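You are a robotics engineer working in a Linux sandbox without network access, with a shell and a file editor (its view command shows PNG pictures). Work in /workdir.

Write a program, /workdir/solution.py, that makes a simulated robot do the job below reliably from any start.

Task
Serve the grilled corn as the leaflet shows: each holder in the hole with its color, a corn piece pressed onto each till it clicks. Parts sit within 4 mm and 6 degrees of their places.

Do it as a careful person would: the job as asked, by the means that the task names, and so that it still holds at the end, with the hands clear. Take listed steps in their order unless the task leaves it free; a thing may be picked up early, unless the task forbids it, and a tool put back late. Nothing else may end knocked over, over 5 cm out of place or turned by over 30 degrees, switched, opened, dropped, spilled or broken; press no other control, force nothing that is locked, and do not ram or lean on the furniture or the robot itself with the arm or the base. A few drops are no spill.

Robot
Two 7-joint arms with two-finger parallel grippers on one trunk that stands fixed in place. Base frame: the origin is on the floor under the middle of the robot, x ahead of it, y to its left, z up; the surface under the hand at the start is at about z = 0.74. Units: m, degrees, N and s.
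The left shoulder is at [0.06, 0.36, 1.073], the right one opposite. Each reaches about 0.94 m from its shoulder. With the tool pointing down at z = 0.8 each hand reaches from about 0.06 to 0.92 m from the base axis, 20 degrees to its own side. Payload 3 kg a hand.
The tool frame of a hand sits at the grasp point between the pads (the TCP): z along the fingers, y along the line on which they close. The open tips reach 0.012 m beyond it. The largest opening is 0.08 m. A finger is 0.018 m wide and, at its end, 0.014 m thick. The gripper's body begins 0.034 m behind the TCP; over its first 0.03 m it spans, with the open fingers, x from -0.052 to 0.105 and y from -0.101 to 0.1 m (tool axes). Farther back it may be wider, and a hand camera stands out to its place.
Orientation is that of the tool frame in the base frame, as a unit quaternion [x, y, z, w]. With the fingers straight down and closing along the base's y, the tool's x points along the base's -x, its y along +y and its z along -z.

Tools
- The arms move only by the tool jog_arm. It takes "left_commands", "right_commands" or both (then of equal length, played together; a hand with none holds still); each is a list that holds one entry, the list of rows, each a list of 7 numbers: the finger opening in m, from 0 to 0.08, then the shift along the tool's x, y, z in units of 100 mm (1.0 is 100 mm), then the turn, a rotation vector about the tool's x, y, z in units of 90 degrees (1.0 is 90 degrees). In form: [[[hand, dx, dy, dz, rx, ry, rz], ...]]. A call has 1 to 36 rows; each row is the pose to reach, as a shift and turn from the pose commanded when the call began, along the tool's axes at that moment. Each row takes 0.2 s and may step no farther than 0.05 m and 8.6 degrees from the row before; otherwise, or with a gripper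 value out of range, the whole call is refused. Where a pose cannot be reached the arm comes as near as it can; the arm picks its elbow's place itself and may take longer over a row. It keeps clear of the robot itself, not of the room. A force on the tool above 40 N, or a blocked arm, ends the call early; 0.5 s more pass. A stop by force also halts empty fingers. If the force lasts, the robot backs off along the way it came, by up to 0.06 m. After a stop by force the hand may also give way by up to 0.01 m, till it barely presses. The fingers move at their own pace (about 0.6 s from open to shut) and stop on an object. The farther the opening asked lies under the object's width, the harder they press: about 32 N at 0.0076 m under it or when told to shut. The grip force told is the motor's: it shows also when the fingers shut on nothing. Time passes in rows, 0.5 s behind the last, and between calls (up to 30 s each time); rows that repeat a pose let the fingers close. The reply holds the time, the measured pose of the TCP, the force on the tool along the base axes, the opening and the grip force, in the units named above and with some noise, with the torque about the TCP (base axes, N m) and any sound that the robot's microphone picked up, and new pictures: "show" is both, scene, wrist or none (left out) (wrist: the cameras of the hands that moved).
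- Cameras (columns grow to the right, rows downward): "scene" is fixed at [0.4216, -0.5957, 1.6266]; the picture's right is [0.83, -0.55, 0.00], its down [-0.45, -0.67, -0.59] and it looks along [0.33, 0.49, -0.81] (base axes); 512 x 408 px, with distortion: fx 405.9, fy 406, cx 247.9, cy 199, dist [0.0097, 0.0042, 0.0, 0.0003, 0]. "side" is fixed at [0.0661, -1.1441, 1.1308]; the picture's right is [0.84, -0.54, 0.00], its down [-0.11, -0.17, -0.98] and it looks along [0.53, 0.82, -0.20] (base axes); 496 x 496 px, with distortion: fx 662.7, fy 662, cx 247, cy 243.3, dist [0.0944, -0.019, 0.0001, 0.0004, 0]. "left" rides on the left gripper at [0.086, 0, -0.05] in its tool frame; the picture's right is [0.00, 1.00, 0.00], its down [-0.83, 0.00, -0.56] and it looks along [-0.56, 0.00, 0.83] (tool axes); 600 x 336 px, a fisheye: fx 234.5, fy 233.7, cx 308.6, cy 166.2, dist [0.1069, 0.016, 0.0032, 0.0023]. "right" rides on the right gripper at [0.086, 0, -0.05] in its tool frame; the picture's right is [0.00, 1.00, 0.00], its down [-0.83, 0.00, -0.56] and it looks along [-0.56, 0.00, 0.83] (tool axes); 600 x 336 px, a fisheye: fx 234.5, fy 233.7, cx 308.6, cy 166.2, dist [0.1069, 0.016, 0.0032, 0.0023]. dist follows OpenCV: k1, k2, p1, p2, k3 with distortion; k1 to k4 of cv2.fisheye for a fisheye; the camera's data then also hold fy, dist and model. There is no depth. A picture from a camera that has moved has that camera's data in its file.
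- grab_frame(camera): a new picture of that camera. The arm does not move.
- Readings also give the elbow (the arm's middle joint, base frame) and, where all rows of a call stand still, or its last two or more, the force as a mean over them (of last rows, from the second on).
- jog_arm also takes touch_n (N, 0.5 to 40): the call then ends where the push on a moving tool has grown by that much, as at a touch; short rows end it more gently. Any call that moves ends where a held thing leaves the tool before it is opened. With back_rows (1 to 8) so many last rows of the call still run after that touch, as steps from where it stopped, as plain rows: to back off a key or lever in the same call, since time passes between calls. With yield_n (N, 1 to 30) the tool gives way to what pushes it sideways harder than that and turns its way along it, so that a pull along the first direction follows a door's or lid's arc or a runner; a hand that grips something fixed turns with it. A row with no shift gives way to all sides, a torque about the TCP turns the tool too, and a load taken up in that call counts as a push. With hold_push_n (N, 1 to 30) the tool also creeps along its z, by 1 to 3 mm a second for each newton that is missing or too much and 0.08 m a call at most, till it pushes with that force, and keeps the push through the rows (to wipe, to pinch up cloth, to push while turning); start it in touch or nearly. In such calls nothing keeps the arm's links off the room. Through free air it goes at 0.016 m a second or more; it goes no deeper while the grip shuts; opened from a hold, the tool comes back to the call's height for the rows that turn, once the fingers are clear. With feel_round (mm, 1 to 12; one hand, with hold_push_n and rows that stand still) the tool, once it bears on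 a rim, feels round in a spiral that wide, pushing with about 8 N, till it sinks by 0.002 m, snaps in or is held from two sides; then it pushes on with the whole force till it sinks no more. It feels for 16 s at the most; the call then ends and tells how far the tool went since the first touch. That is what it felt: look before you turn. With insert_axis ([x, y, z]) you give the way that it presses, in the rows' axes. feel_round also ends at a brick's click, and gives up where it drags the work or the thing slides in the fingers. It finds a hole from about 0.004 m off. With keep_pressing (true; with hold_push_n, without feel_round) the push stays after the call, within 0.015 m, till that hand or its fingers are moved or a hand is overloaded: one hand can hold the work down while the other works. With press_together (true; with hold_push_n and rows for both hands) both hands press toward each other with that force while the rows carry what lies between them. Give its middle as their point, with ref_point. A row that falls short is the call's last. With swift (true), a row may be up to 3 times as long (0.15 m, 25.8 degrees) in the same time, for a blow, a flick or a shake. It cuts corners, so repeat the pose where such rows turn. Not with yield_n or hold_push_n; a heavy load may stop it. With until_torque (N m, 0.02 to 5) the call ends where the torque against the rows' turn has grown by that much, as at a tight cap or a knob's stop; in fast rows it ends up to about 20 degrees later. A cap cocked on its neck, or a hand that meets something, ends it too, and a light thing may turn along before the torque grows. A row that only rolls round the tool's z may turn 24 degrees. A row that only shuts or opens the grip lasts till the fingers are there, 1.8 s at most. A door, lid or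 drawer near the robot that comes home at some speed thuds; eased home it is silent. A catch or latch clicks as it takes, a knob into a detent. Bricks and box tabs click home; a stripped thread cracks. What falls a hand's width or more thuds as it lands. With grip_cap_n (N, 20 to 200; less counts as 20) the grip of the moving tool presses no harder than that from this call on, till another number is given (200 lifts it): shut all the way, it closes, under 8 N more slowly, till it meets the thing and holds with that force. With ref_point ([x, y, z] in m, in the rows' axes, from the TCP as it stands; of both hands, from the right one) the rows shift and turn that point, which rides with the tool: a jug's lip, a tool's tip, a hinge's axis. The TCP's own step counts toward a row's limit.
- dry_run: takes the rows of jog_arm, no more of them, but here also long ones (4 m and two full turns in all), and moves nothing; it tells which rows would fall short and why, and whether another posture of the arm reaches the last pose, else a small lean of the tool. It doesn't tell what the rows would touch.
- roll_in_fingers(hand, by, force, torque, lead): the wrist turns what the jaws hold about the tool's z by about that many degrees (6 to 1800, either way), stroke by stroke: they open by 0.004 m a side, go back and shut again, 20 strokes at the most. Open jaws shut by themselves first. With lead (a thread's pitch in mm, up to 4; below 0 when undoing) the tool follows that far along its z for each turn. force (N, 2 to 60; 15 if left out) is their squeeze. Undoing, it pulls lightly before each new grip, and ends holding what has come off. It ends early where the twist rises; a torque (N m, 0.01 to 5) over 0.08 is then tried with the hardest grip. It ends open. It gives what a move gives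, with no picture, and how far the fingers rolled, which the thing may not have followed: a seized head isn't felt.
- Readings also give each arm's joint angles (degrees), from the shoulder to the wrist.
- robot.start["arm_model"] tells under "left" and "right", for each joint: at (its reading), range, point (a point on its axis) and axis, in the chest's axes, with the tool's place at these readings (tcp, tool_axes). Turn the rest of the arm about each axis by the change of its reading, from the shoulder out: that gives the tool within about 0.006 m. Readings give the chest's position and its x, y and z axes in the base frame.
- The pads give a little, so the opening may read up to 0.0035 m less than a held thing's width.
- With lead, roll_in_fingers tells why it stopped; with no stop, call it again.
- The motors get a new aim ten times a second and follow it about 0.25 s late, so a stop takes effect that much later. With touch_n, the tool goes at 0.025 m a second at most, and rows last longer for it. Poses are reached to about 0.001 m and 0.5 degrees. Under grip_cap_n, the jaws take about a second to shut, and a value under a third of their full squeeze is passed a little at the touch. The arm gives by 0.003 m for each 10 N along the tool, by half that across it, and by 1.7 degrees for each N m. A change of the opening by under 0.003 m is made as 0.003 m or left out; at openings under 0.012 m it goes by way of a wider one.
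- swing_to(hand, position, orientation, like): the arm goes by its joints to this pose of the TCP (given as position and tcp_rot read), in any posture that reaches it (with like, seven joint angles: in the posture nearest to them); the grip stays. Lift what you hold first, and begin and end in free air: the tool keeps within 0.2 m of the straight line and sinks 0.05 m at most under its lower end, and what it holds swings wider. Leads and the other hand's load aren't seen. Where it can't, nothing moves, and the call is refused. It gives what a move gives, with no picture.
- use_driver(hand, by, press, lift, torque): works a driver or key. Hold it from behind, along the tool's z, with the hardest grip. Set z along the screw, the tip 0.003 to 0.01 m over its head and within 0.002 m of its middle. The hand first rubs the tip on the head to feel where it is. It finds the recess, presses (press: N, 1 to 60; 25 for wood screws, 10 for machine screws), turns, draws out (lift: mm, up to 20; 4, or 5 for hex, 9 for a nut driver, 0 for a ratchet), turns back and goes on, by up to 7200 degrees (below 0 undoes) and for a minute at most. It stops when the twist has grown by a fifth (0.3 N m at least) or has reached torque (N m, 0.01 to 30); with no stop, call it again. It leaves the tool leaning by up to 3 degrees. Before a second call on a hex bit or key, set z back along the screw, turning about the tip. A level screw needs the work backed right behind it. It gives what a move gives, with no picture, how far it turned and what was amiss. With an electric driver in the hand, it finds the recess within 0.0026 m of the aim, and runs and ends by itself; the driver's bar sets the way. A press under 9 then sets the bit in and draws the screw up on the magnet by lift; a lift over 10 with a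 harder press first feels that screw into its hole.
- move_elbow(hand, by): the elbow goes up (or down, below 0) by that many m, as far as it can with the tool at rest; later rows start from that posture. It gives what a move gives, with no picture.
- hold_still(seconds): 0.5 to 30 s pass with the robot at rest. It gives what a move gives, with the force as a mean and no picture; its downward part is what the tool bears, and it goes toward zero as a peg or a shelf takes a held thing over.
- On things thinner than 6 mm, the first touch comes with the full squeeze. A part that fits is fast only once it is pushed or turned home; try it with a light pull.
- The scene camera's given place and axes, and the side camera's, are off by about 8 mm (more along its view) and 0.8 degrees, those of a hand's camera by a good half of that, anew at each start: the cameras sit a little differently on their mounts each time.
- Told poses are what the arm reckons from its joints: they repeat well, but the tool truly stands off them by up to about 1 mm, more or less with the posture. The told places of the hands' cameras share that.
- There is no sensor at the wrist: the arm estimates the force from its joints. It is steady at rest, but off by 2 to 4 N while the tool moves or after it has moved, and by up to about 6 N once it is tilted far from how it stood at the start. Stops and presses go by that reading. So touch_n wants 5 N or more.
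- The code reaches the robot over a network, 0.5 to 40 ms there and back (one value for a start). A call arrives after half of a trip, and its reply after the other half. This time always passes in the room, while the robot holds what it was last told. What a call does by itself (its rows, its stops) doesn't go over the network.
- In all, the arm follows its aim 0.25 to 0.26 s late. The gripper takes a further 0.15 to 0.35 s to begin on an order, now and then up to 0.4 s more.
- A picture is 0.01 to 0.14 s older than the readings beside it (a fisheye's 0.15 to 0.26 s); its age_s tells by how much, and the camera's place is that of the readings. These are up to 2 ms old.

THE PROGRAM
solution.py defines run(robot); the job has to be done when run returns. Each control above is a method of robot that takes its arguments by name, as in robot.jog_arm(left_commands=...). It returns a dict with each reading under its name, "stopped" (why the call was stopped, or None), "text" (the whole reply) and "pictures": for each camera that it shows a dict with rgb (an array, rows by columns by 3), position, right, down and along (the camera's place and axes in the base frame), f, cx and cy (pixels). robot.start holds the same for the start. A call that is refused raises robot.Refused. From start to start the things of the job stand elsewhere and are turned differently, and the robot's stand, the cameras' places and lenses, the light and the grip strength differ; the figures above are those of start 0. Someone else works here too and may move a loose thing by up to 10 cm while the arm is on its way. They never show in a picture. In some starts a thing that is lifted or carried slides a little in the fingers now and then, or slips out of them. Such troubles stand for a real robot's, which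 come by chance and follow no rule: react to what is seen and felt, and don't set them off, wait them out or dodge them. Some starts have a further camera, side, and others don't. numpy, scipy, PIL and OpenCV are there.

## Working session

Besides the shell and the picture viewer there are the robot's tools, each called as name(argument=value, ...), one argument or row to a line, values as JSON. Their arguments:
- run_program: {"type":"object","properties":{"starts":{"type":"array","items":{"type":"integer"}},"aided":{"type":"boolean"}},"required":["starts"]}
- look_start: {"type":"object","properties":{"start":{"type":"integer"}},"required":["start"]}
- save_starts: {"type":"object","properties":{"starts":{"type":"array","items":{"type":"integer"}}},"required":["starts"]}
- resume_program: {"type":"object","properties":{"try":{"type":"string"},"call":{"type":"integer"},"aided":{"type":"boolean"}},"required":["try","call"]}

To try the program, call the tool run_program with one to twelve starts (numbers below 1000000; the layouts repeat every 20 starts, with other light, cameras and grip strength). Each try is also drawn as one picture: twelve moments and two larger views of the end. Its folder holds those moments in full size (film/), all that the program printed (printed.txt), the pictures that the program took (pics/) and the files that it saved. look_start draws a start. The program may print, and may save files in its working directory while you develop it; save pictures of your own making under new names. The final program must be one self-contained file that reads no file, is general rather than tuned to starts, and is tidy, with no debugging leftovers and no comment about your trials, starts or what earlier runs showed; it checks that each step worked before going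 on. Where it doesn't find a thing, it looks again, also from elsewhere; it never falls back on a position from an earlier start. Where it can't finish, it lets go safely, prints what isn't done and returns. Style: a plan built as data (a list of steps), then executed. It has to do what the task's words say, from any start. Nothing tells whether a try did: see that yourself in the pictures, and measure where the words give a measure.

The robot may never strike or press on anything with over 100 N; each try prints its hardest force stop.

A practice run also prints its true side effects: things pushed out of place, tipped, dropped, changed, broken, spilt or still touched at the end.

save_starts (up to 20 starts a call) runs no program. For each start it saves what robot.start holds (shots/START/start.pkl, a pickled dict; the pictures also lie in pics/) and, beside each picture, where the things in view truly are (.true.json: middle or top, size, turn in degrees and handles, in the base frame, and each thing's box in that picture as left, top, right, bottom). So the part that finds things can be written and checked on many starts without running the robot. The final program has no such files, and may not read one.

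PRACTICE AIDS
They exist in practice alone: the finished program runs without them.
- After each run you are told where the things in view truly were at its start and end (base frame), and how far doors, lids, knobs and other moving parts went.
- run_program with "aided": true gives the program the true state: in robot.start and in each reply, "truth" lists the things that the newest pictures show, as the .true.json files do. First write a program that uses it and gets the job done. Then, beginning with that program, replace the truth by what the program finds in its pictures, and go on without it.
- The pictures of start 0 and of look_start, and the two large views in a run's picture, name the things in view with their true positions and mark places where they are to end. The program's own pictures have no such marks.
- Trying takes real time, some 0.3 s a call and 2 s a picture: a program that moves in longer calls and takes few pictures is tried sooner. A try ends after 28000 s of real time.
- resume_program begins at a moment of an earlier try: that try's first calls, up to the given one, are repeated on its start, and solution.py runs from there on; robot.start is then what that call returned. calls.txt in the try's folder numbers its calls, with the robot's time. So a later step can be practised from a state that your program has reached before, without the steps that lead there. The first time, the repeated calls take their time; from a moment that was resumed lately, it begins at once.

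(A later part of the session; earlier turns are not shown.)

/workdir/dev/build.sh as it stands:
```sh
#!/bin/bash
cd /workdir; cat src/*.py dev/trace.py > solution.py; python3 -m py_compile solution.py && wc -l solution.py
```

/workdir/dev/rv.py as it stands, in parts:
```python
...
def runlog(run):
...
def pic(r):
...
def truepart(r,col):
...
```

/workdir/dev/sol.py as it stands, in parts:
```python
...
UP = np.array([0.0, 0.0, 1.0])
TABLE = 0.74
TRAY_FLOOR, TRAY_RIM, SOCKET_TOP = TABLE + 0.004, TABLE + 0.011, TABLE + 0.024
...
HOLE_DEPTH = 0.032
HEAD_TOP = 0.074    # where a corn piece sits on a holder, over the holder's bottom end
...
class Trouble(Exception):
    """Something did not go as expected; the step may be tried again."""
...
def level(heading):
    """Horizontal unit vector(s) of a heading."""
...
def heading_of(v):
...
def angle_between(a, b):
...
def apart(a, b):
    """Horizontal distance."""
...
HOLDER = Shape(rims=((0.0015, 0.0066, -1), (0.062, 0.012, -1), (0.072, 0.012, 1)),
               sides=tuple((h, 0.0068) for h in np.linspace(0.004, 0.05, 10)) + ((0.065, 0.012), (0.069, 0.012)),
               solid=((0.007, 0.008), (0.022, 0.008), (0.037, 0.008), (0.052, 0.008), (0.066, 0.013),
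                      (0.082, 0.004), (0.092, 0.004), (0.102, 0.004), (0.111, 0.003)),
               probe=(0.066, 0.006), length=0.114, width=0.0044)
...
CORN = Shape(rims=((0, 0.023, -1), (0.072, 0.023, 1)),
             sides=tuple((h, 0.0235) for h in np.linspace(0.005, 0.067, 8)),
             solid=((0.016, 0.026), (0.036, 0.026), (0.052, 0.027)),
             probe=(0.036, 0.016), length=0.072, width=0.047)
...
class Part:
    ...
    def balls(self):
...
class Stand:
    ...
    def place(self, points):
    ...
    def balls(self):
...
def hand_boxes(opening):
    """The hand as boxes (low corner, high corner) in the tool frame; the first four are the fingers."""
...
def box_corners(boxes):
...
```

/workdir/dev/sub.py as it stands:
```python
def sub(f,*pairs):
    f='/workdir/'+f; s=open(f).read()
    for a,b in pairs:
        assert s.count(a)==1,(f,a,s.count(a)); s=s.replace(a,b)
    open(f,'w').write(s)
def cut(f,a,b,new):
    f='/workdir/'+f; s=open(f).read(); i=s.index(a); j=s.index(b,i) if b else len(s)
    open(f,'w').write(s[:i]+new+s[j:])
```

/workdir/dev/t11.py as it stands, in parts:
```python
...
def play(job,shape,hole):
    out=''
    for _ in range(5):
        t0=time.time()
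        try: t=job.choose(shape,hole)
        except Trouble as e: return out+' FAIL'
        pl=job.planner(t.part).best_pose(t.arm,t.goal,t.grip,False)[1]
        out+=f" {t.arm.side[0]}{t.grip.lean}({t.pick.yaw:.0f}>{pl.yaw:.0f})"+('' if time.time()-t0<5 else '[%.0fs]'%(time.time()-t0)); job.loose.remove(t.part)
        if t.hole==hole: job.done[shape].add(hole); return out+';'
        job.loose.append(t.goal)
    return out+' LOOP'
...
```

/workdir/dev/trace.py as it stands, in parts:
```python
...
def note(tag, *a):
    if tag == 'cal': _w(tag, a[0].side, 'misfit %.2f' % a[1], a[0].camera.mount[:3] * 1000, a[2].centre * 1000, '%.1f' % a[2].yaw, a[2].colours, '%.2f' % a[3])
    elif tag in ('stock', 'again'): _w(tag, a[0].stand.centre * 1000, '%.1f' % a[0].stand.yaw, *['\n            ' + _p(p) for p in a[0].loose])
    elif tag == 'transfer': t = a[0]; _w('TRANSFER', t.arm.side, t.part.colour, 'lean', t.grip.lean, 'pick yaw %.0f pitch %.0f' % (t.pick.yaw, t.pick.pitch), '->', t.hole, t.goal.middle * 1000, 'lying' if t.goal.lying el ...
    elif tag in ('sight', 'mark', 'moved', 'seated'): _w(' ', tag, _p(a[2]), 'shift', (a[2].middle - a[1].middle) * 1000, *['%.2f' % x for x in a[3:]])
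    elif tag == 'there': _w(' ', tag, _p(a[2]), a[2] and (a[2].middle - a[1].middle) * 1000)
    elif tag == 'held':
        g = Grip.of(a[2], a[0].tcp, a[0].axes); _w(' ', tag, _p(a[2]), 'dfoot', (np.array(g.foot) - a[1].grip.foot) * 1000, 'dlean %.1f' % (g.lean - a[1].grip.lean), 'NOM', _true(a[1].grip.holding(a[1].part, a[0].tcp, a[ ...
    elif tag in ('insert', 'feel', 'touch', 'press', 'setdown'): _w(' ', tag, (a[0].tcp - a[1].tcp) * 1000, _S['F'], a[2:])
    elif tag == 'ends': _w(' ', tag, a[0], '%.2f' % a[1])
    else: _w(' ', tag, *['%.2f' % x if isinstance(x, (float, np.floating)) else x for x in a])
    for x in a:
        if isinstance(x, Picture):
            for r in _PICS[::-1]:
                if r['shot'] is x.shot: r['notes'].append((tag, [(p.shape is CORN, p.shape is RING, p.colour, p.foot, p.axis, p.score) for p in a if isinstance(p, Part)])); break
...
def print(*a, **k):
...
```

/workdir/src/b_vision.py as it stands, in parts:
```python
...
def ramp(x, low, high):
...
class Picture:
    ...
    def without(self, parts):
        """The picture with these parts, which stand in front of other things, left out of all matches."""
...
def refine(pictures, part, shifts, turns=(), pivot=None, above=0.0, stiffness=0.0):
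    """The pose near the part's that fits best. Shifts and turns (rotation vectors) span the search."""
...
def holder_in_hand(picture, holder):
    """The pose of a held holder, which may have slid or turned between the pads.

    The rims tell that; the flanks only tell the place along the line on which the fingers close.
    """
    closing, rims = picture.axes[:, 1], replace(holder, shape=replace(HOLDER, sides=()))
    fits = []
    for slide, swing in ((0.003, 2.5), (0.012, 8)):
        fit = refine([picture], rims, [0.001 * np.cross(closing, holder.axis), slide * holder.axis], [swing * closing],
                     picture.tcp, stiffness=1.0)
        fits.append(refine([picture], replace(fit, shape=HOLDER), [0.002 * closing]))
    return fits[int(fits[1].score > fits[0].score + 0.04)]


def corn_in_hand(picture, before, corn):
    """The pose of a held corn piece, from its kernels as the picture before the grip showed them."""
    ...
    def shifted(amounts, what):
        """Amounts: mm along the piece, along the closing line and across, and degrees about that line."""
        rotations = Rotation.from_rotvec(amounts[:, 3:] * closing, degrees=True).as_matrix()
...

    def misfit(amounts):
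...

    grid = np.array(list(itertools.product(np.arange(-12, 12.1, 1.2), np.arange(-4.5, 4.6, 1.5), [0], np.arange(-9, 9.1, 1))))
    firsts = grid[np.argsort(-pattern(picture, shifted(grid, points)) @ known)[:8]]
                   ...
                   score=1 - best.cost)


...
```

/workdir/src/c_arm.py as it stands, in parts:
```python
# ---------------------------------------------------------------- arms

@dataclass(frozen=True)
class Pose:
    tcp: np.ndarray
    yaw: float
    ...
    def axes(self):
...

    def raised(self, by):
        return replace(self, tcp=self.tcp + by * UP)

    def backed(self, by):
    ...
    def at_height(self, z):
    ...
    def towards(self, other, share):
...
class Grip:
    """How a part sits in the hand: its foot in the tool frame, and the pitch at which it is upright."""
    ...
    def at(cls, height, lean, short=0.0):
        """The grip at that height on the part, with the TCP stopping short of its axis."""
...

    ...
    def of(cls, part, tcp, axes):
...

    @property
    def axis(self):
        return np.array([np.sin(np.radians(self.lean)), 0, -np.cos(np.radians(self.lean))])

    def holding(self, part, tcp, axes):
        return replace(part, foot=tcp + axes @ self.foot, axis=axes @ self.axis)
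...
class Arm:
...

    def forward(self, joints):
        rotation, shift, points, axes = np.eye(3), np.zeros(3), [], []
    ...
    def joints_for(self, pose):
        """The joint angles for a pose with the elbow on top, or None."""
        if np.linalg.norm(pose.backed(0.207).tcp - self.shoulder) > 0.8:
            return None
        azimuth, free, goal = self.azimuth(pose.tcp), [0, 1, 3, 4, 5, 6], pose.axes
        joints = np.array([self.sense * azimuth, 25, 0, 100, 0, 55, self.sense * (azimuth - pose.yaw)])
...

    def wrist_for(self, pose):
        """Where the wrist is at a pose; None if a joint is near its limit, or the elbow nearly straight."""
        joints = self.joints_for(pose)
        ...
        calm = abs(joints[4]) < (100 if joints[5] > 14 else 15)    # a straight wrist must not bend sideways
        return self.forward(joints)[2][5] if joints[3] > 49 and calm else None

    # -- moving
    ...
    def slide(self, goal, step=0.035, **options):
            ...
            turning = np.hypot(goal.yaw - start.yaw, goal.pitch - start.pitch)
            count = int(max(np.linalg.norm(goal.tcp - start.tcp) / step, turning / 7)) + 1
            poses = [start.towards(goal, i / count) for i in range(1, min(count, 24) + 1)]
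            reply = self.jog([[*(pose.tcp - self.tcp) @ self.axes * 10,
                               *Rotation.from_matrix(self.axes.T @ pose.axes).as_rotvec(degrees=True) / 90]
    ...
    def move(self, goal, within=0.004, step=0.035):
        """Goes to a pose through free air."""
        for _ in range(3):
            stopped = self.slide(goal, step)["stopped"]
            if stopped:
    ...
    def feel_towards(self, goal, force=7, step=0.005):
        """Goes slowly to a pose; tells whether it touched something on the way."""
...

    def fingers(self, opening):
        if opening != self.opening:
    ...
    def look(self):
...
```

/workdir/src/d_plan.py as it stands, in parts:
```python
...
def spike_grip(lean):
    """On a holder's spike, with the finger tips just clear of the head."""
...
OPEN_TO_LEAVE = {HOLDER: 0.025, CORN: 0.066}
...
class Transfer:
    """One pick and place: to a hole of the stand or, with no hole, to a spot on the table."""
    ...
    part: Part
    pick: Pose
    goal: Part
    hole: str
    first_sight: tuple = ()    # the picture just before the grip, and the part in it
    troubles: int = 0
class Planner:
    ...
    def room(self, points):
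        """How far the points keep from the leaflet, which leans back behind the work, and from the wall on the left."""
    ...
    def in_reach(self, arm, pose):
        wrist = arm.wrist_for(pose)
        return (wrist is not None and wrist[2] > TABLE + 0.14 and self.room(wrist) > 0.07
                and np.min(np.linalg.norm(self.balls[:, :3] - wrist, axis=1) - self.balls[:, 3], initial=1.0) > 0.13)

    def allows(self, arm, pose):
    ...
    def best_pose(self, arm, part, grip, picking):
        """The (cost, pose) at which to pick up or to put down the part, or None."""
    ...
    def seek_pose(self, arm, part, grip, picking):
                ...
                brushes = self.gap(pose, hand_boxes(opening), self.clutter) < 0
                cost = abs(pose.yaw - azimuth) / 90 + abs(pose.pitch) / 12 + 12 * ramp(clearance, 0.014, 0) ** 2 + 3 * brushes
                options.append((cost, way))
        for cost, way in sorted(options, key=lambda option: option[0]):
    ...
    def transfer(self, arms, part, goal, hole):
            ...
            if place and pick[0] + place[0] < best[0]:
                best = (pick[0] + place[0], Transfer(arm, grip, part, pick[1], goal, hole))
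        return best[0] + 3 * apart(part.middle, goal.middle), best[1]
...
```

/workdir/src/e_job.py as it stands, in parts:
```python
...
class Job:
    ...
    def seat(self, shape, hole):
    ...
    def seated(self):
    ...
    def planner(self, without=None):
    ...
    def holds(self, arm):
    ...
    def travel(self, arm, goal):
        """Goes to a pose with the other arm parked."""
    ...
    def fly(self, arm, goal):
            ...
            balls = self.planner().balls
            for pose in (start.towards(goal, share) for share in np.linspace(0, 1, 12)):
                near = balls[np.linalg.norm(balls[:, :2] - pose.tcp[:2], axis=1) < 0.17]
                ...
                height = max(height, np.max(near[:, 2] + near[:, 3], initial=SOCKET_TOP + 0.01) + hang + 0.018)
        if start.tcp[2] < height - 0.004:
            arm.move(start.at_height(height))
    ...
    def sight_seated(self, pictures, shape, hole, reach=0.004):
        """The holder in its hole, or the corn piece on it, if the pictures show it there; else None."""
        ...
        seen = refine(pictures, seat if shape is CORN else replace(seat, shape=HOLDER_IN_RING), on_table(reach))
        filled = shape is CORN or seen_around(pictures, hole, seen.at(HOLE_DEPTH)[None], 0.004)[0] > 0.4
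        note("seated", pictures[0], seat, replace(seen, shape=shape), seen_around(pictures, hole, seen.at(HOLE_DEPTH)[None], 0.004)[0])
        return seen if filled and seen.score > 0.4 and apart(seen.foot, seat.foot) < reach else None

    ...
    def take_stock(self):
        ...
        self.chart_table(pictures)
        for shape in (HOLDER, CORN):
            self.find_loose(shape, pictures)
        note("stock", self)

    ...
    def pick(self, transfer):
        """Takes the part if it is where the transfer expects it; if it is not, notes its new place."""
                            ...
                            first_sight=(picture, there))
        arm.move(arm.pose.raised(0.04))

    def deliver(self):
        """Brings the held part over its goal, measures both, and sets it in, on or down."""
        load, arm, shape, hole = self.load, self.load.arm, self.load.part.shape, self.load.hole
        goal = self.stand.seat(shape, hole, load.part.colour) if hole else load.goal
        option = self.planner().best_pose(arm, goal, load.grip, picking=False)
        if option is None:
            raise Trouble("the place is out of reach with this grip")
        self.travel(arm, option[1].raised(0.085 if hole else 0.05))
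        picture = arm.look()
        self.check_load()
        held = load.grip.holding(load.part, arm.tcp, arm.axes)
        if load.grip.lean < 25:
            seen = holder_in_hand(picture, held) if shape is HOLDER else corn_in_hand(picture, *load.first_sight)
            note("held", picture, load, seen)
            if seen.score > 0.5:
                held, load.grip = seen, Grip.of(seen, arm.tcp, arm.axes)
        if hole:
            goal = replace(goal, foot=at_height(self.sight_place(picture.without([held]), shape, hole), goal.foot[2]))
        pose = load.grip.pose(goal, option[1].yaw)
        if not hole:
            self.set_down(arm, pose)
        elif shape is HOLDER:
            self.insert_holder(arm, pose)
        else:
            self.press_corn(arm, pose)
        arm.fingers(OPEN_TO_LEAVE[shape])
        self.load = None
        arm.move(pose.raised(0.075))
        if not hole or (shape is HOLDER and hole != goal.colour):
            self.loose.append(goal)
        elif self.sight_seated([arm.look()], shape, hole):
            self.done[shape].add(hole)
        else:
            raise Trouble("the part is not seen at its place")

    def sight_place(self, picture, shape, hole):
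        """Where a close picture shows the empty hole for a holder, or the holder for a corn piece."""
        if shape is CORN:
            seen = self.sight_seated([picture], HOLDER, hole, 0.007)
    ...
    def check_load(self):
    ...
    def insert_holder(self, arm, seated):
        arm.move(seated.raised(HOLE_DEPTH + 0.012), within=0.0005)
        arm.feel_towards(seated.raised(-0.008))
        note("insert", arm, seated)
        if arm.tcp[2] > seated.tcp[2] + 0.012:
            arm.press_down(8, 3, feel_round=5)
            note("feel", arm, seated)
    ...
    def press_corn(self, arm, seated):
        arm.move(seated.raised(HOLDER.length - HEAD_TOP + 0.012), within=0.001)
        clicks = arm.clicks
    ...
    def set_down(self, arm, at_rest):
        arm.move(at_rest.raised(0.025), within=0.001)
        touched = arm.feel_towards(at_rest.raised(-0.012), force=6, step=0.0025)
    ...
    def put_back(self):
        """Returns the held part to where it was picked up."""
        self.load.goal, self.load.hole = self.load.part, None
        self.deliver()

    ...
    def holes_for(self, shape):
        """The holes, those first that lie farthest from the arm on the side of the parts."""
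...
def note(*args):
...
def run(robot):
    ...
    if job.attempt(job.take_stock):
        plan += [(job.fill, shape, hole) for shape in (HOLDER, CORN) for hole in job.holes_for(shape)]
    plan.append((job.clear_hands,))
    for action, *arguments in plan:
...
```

```bash
cd /workdir/dev; cat > e.py <<'E'
from sub import *
f='src/c_arm.py'
sub(f,('''# ---------------------------------------------------------------- arms
''','''# ---------------------------------------------------------------- arms

REACH = 0.795    # from the shoulder to the wrist

'''),
('''    def raised(self, by):''','''    @property
    def wrist(self):
        return self.tcp - 0.207 * self.axes[:, 2]

    def raised(self, by):'''),
('''        if np.linalg.norm(pose.backed(0.207).tcp - self.shoulder) > 0.8:
            return None
''','''        if self.stretch(pose) > REACH:
            return None
'''),
('''    def forward(self, joints):''','''    def stretch(self, pose):
        return np.linalg.norm(pose.wrist - self.shoulder)

    def drawn_in(self, pose):
        """The pose or, if that is out of reach, the nearest one at the same height that is not."""
        arm = pose.wrist - self.shoulder
        excess = np.hypot(arm[0], arm[1]) - np.sqrt((REACH - 0.0005) ** 2 - arm[2] ** 2)
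        return replace(pose, tcp=pose.tcp - max(excess, 0) * level(heading_of(arm)))

    def forward(self, joints):'''),
('''    def wrist_for(self, pose):
        """Where the wrist is at a pose; None''','''    def forearm_for(self, pose):
        """Points from the wrist to the elbow at a pose; None'''),
('''        return self.forward(joints)[2][5] if joints[3] > 49 and calm else None
''','''        return np.linspace(*self.forward(joints)[2][[5, 3]], 5) if joints[3] > 49 and calm else None
'''),
('''            count = int(max(np.linalg.norm(goal.tcp - start.tcp) / step, turning / 7)) + 1
            poses = [start.towards(goal, i / count) for i in range(1, min(count, 24) + 1)]
''','''            count = int(max((np.linalg.norm(goal.tcp - start.tcp) + 0.0026 * turning) / step, turning / 7)) + 1
            poses = [self.drawn_in(start.towards(goal, i / count)) for i in range(1, min(count, 24) + 1)]
'''),
('''        """Goes to a pose through free air."""
''','''        """Goes to a pose through free air."""
        goal = self.drawn_in(goal)
'''),
('''    def fingers(self, opening):''','''    def lower(self, goal, within):
        """Comes down gently over a pose, and then goes to it exactly."""
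        self.move(goal.at_height(max(self.tcp[2], goal.tcp[2])))
        if self.feel_towards(goal):
            raise Trouble("the part met something on its way down")
        self.move(goal, within)

    def fingers(self, opening):'''))
f='src/d_plan.py'
sub(f,('''    pick: Pose
    goal: Part
''','''    pick: Pose
    goal: Part
    place: Pose
'''),
('''        wrist = arm.wrist_for(pose)
        return (wrist is not None and wrist[2] > TABLE + 0.14 and self.room(wrist) > 0.07
                and np.min(np.linalg.norm(self.balls[:, :3] - wrist, axis=1) - self.balls[:, 3], initial=1.0) > 0.13)
''','''        forearm = arm.forearm_for(pose)
        if forearm is None:
            return False
        gaps = np.min(np.linalg.norm(self.balls[:, :3] - forearm[:, None], axis=-1) - self.balls[:, 3], axis=1)
        return forearm[0, 2] > TABLE + 0.14 and self.room(forearm[0]) > 0.07 and gaps[0] > 0.13 and gaps.min() > 0.09
'''),
('''                cost = abs(pose.yaw - azimuth) / 90 + abs(pose.pitch) / 12 + 12 * ramp(clearance, 0.014, 0) ** 2 + 3 * brushes
''','''                cost = (abs(pose.yaw - azimuth) / 90 + abs(pose.pitch) / 12 + 12 * ramp(clearance, 0.014, 0) ** 2
                        + 3 * brushes + 0.6 * ramp(arm.stretch(pose), 0.7, REACH))
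'''),
('Transfer(arm, grip, part, pick[1], goal, hole))','Transfer(arm, grip, part, pick[1], goal, place[1], hole))'))
f='src/b_vision.py'
sub(f,('''    for slide, swing in ((0.003, 2.5), (0.012, 8)):
        fit = refine([picture], rims, [0.001 * np.cross(closing, holder.axis), slide * holder.axis], [swing * closing],
                     picture.tcp, stiffness=1.0)
        fits.append(refine([picture], replace(fit, shape=HOLDER), [0.002 * closing]))
    return fits[int(fits[1].score > fits[0].score + 0.04)]
''','''    for slid, swing in [(0.0, 2.5), *((slid, 7) for slid in np.arange(-0.018, 0.034, 0.006))]:
        fit = refine([picture], replace(rims, foot=holder.at(-slid)), [0.001 * np.cross(closing, holder.axis), 0.003 * holder.axis],
                     [swing * closing], picture.tcp, stiffness=1.0)
        fits.append(refine([picture], replace(fit, shape=HOLDER), [0.002 * closing]))
        if fits[0].score > 0.9:
            break
    return max(fits, key=lambda fit: fit.score + 0.04 * (fit is fits[0]))
'''),
('np.arange(-12, 12.1, 1.2), np.arange(-4.5','np.arange(-30, 6.1, 1.2), np.arange(-4.5'))
f='src/e_job.py'
cut(f,'            for pose in (start.towards(goal, share)','        if start.tcp[2] < height - 0.004','''            tops = balls[:, 2] + balls[:, 3]
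            for pose in (arm.drawn_in(start.towards(goal, share)) for share in np.linspace(0, 1, 12)):
                hang = -(box_corners(hand_boxes(0.08)) @ pose.axes[2]).min()
                if self.holds(arm):
                    held = self.load.grip.holding(self.load.part, np.zeros(3), pose.axes).balls()
                    hang = max(hang, np.max(held[:, 3] - held[:, 2]) + 0.012)
                for point, needs in ((pose.tcp, hang + 0.018), (pose.wrist, 0.11 + pose.tcp[2] - pose.wrist[2])):
                    near = np.linalg.norm(balls[:, :2] - point[:2], axis=1) < 0.17
                    height = max(height, np.max(tops[near], initial=SOCKET_TOP + 0.01) + needs)
''')
sub(f,('''0.004)[0] > 0.4
''','''0.004)[0] > 0.15
'''),('seen.score > 0.4 and apart','seen.score > 0.5 and apart'))
cut(f,'''        arm.move(arm.pose.raised(0.04))
''','''    def sight_place''','''        arm.move(arm.pose.raised(0.04))
        self.sight_load(arm.look())
        if np.linalg.norm(np.subtract(self.load.grip.foot, grip.foot)) > 0.012:
            self.put_back()
            raise Trouble("the part slid in the fingers")

    def sight_load(self, picture):
        """Checks that the part is still held, and measures how it sits in the fingers now."""
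        self.check_load()
        load, arm = self.load, self.load.arm
        held = load.grip.holding(load.part, arm.tcp, arm.axes)
        if load.grip.lean < 25:
            seen = holder_in_hand(picture, held) if held.shape is HOLDER else corn_in_hand(picture, *load.first_sight)
            note("held", picture, load, seen)
            if seen.score > 0.6:
                held, load.grip = seen, Grip.of(seen, arm.tcp, arm.axes)
        return held

    def deliver(self):
        """Brings the held part over its goal, measures both, and sets it in, on or down."""
        load, arm, shape, hole = self.load, self.load.arm, self.load.part.shape, self.load.hole
        goal = self.stand.seat(shape, hole, load.part.colour) if hole else load.goal
        if apart(goal.middle, load.goal.middle) > 0.012:
            option = self.planner().best_pose(arm, goal, load.grip, picking=False)
            if option is None:
                raise Trouble("the place is out of reach with this grip")
            load.goal, load.place = goal, option[1]
        self.travel(arm, load.grip.pose(goal, load.place.yaw).raised(0.085 if hole else 0.04))
        picture = arm.look()
        held = self.sight_load(picture)
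        if hole:
            goal = replace(goal, foot=at_height(self.sight_place(picture.without([held]), shape, hole), goal.foot[2]))
        pose = load.grip.pose(goal, load.place.yaw)
        if not hole:
            self.set_down(arm, pose)
        elif shape is HOLDER:
            self.insert_holder(arm, pose)
        else:
            self.press_corn(arm, pose)
        arm.fingers(OPEN_TO_LEAVE[shape])
        self.load = None
        arm.move(pose.raised(0.075))
        if not hole or (shape is HOLDER and hole != goal.colour):
            self.loose.append(goal)
        elif self.sight_seated([arm.look()], shape, hole):
            self.done[shape].add(hole)
        else:
            raise Trouble("the part is not seen at its place")

''')
sub(f,('''        arm.move(seated.raised(HOLE_DEPTH + 0.012), within=0.0005)
''','''        arm.lower(seated.raised(HOLE_DEPTH + 0.012), within=0.0005)
'''),
('''        if arm.tcp[2] > seated.tcp[2] + 0.012:
            arm.press_down''','''        on_rim = seated.tcp[2] + HOLE_DEPTH - 0.008
        if arm.tcp[2] > on_rim:
            arm.press_down'''),
('''        if arm.tcp[2] > seated.tcp[2] + 0.012:
            raise Trouble("the holder did''','''        if arm.tcp[2] > on_rim:
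            raise Trouble("the holder did'''),
('arm.move(seated.raised(HOLDER.length - HEAD_TOP + 0.012), within=0.001)','arm.lower(seated.raised(HOLDER.length - HEAD_TOP + 0.012), within=0.001)'),
('arm.move(at_rest.raised(0.025), within=0.001)','arm.lower(at_rest.raised(0.027), within=0.001)'),
('''        self.load.goal, self.load.hole = self.load.part, None
''','''        self.load.goal, self.load.place, self.load.hole = self.load.part, self.load.pick, None
'''),
('''        plan += [(job.fill, shape, hole) for shape in (HOLDER, CORN) for hole in job.holes_for(shape)]
''','''        for shape in (HOLDER, CORN):
            plan += 2 * [(job.fill, shape, hole) for hole in job.holes_for(shape)]    # the second round makes up for failures
'''))
E
python3 e.py; cat > t19.py <<'E'
from rv import *
for s,K,col in ((34,(57,70,83,88),'purple'),(43,(111,125,139),'blue'),(51,(71,),'green'),(51,(113,),'white')):
    L=runlog(f'015_start{s}')
    for k in K:
        r=L[k]; P=pic(r); T=truepart(r,col); lean=Grip.of(T,r['p'],r['R']).lean
        nom=spike_grip(lean).holding(T,r['p'],r['R']); t=time.time()
        f=holder_in_hand(P,nom); print(s,k,'nom',(nom.middle-T.middle)*1000,'fit',(f.middle-T.middle)*1000,'%.2f tilt %.1f t %.1f'%(f.score,angle_between(f.axis,UP),time.time()-t))
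E
python3 t19.py; grep -h "held" ../runs/015_*/trace.txt | sed -E 's/.*held ([a-z]+)@.* sc ([0-9.-]+) err.*/\1 \2/' | sort | awk '{a[$1]=a[$1]" "$2} END{for(k in a) print k,a[k]}' | cut -c1-200
```

```text
34 57 nom [-0.06  0.46 22.74] fit [0.8  0.63 2.2 ] 0.81 tilt 0.5 t 1.3
34 70 nom [-1.93  2.05 24.29] fit [1.12 0.93 2.23] 0.82 tilt 3.2 t 1.3
34 83 nom [-1.99  0.34 26.  ] fit [-0.18  0.45  1.99] 0.89 tilt 1.6 t 1.2
34 88 nom [-0.4   0.08 15.97] fit [0.03 0.04 1.93] 0.89 tilt 0.7 t 1.3
43 111 nom [ 0.83 -0.2  23.76] fit [ 5.64 -1.02 -4.18] 0.79 tilt 4.6 t 1.3
43 125 nom [-1.88  1.17 22.97] fit [ 4.77 -0.96 -3.78] 0.82 tilt 6.5 t 1.2
43 139 nom [-1.5   0.09 21.82] fit [ 1.95 -0.16 -6.17] 0.90 tilt 3.0 t 1.3
51 71 nom [-1.4  -0.24 -2.11] fit [-0.78  0.53 -0.22] 0.94 tilt 0.5 t 0.2
51 113 nom [ 0.65 -0.48 -0.61] fit [ 0.34 -0.14 -0.07] 0.85 tilt 0.7 t 1.3
purple  0.40 0.46 0.49 0.89 0.89 0.91 0.91 0.94 0.95 0.95 0.96 0.97 0.97 0.97 0.97
red  0.88 0.91 0.93 0.93 0.94 0.94 0.95 0.96 0.96 0.96 0.97
white  0.77 0.83 0.84 0.84 0.86 0.87 0.87 0.88 0.88 0.90 0.90
corn  0.51 0.53 0.59 0.60 0.60 0.61 0.64 0.68 0.70 0.70 0.71 0.74 0.77 0.77 0.77 0.78 0.78 0.78 0.79 0.79 0.81 0.81 0.82 0.82 0.83 0.83 0.84 0.84 0.84 0.84 0.84 0.84 0.85 0.85 0.85 0.86 0.86 0.87 0.87
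green  0.92 0.93 0.94 0.94 0.94 0.95 0.95 0.96 0.96 0.97 0.97
blue  0.42 0.52 0.90 0.92 0.94 0.94 0.97 0.97 0.97 0.97 0.97 0.97 0.97 0.97
```

```bash
cd /workdir/dev; cat > e.py <<'E'
from sub import *
f='src/e_job.py'
cut(f,'''        arm.move(arm.pose.raised(0.04))
''','''    def deliver''','''        gripped = arm.width
        arm.move(arm.pose.raised(0.04))
        grip = self.sight_grip(arm.look())
        if math.dist(grip.foot, self.load.grip.foot) > 0.012 or arm.width < gripped - 0.003:
            self.load.grip = grip
            self.put_back()
            raise Trouble("the part slid in the fingers and was put back")

    def sight_grip(self, picture):
        """Checks that the part is still held, and measures how it sits in the fingers now."""
        self.check_load()
        load, arm = self.load, self.load.arm
        if load.grip.lean > 25:    # the fingers hide too much of it
            return load.grip
        held = load.grip.holding(load.part, arm.tcp, arm.axes)
        seen = holder_in_hand(picture, held) if held.shape is HOLDER else corn_in_hand(picture, *load.first_sight)
        note("held", picture, load, seen)
        return Grip.of(seen, arm.tcp, arm.axes) if seen.score > 0.55 else load.grip

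''')
sub(f,('''        held = self.sight_load(picture)
        if hole:
''','''        load.grip = self.sight_grip(picture)
        if hole:
            held = load.grip.holding(load.part, arm.tcp, arm.axes)
'''))
sub('dev/trace.py',("""    elif tag in ('sight', 'mark'""","""    elif tag == 'seated' and a[2].score < -0.5: pass
    elif tag in ('sight', 'mark'"""))
sub('dev/t11.py',("pl=job.planner(t.part).best_pose(t.arm,t.goal,t.grip,False)[1]","pl=t.place"))
E
python3 e.py; ./build.sh; (python3 t11.py 0 1 2 3 4 5 6 7 8 9 > /tmp/a.txt 2>&1 &  python3 t11.py 10 11 12 13 14 15 16 17 18 19 > /tmp/b.txt 2>&1; wait); cat /tmp/a.txt /tmp/b.txt
```

```text
1510 solution.py
0  r-41(70>64)[5s] r0(4>22)
1  r90(-35>45)[16s] l-41(-135>-50) r0(22>39)
2  r-41(-60>82)[6s] r0(22>34)
3  l65(-17>-124) r0(35>29)
4  l0(-5>-49) r0(17>12)  l0(3>-49) r0(17>16)  r-90(55>-0)[17s] r-41(-0>49) r0(-11>17)
5  r-41(78>70) l0(-43>-28)
6  r-90(54>0)[10s] r-41(0>64) r0(4>25)
7  r-90(72>-0)[11s] r-41(-0>64) r0(4>26)
8  r65(80>4) r0(4>36)
9  r-41(-59>64) r0(4>44)
10  r-41(139>70) r0(25>37)
11  l65(-85>-111)[5s] l0(-51>-39)
12  r90(7>45)[13s] r65(45>-4) r0(-4>39)
13  r-41(-9>63) r0(18>32)
14  r65(72>2) l0(-57>-37)
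15  r65(81>8) r0(8>27)
16  r-41(-70>80) l0(-54>-39)
17  l65(-66>-170)[6s] r0(17>16)
18  r65(80>7) r0(7>33)
19  r-41(57>87)[5s] r0(27>40)
```

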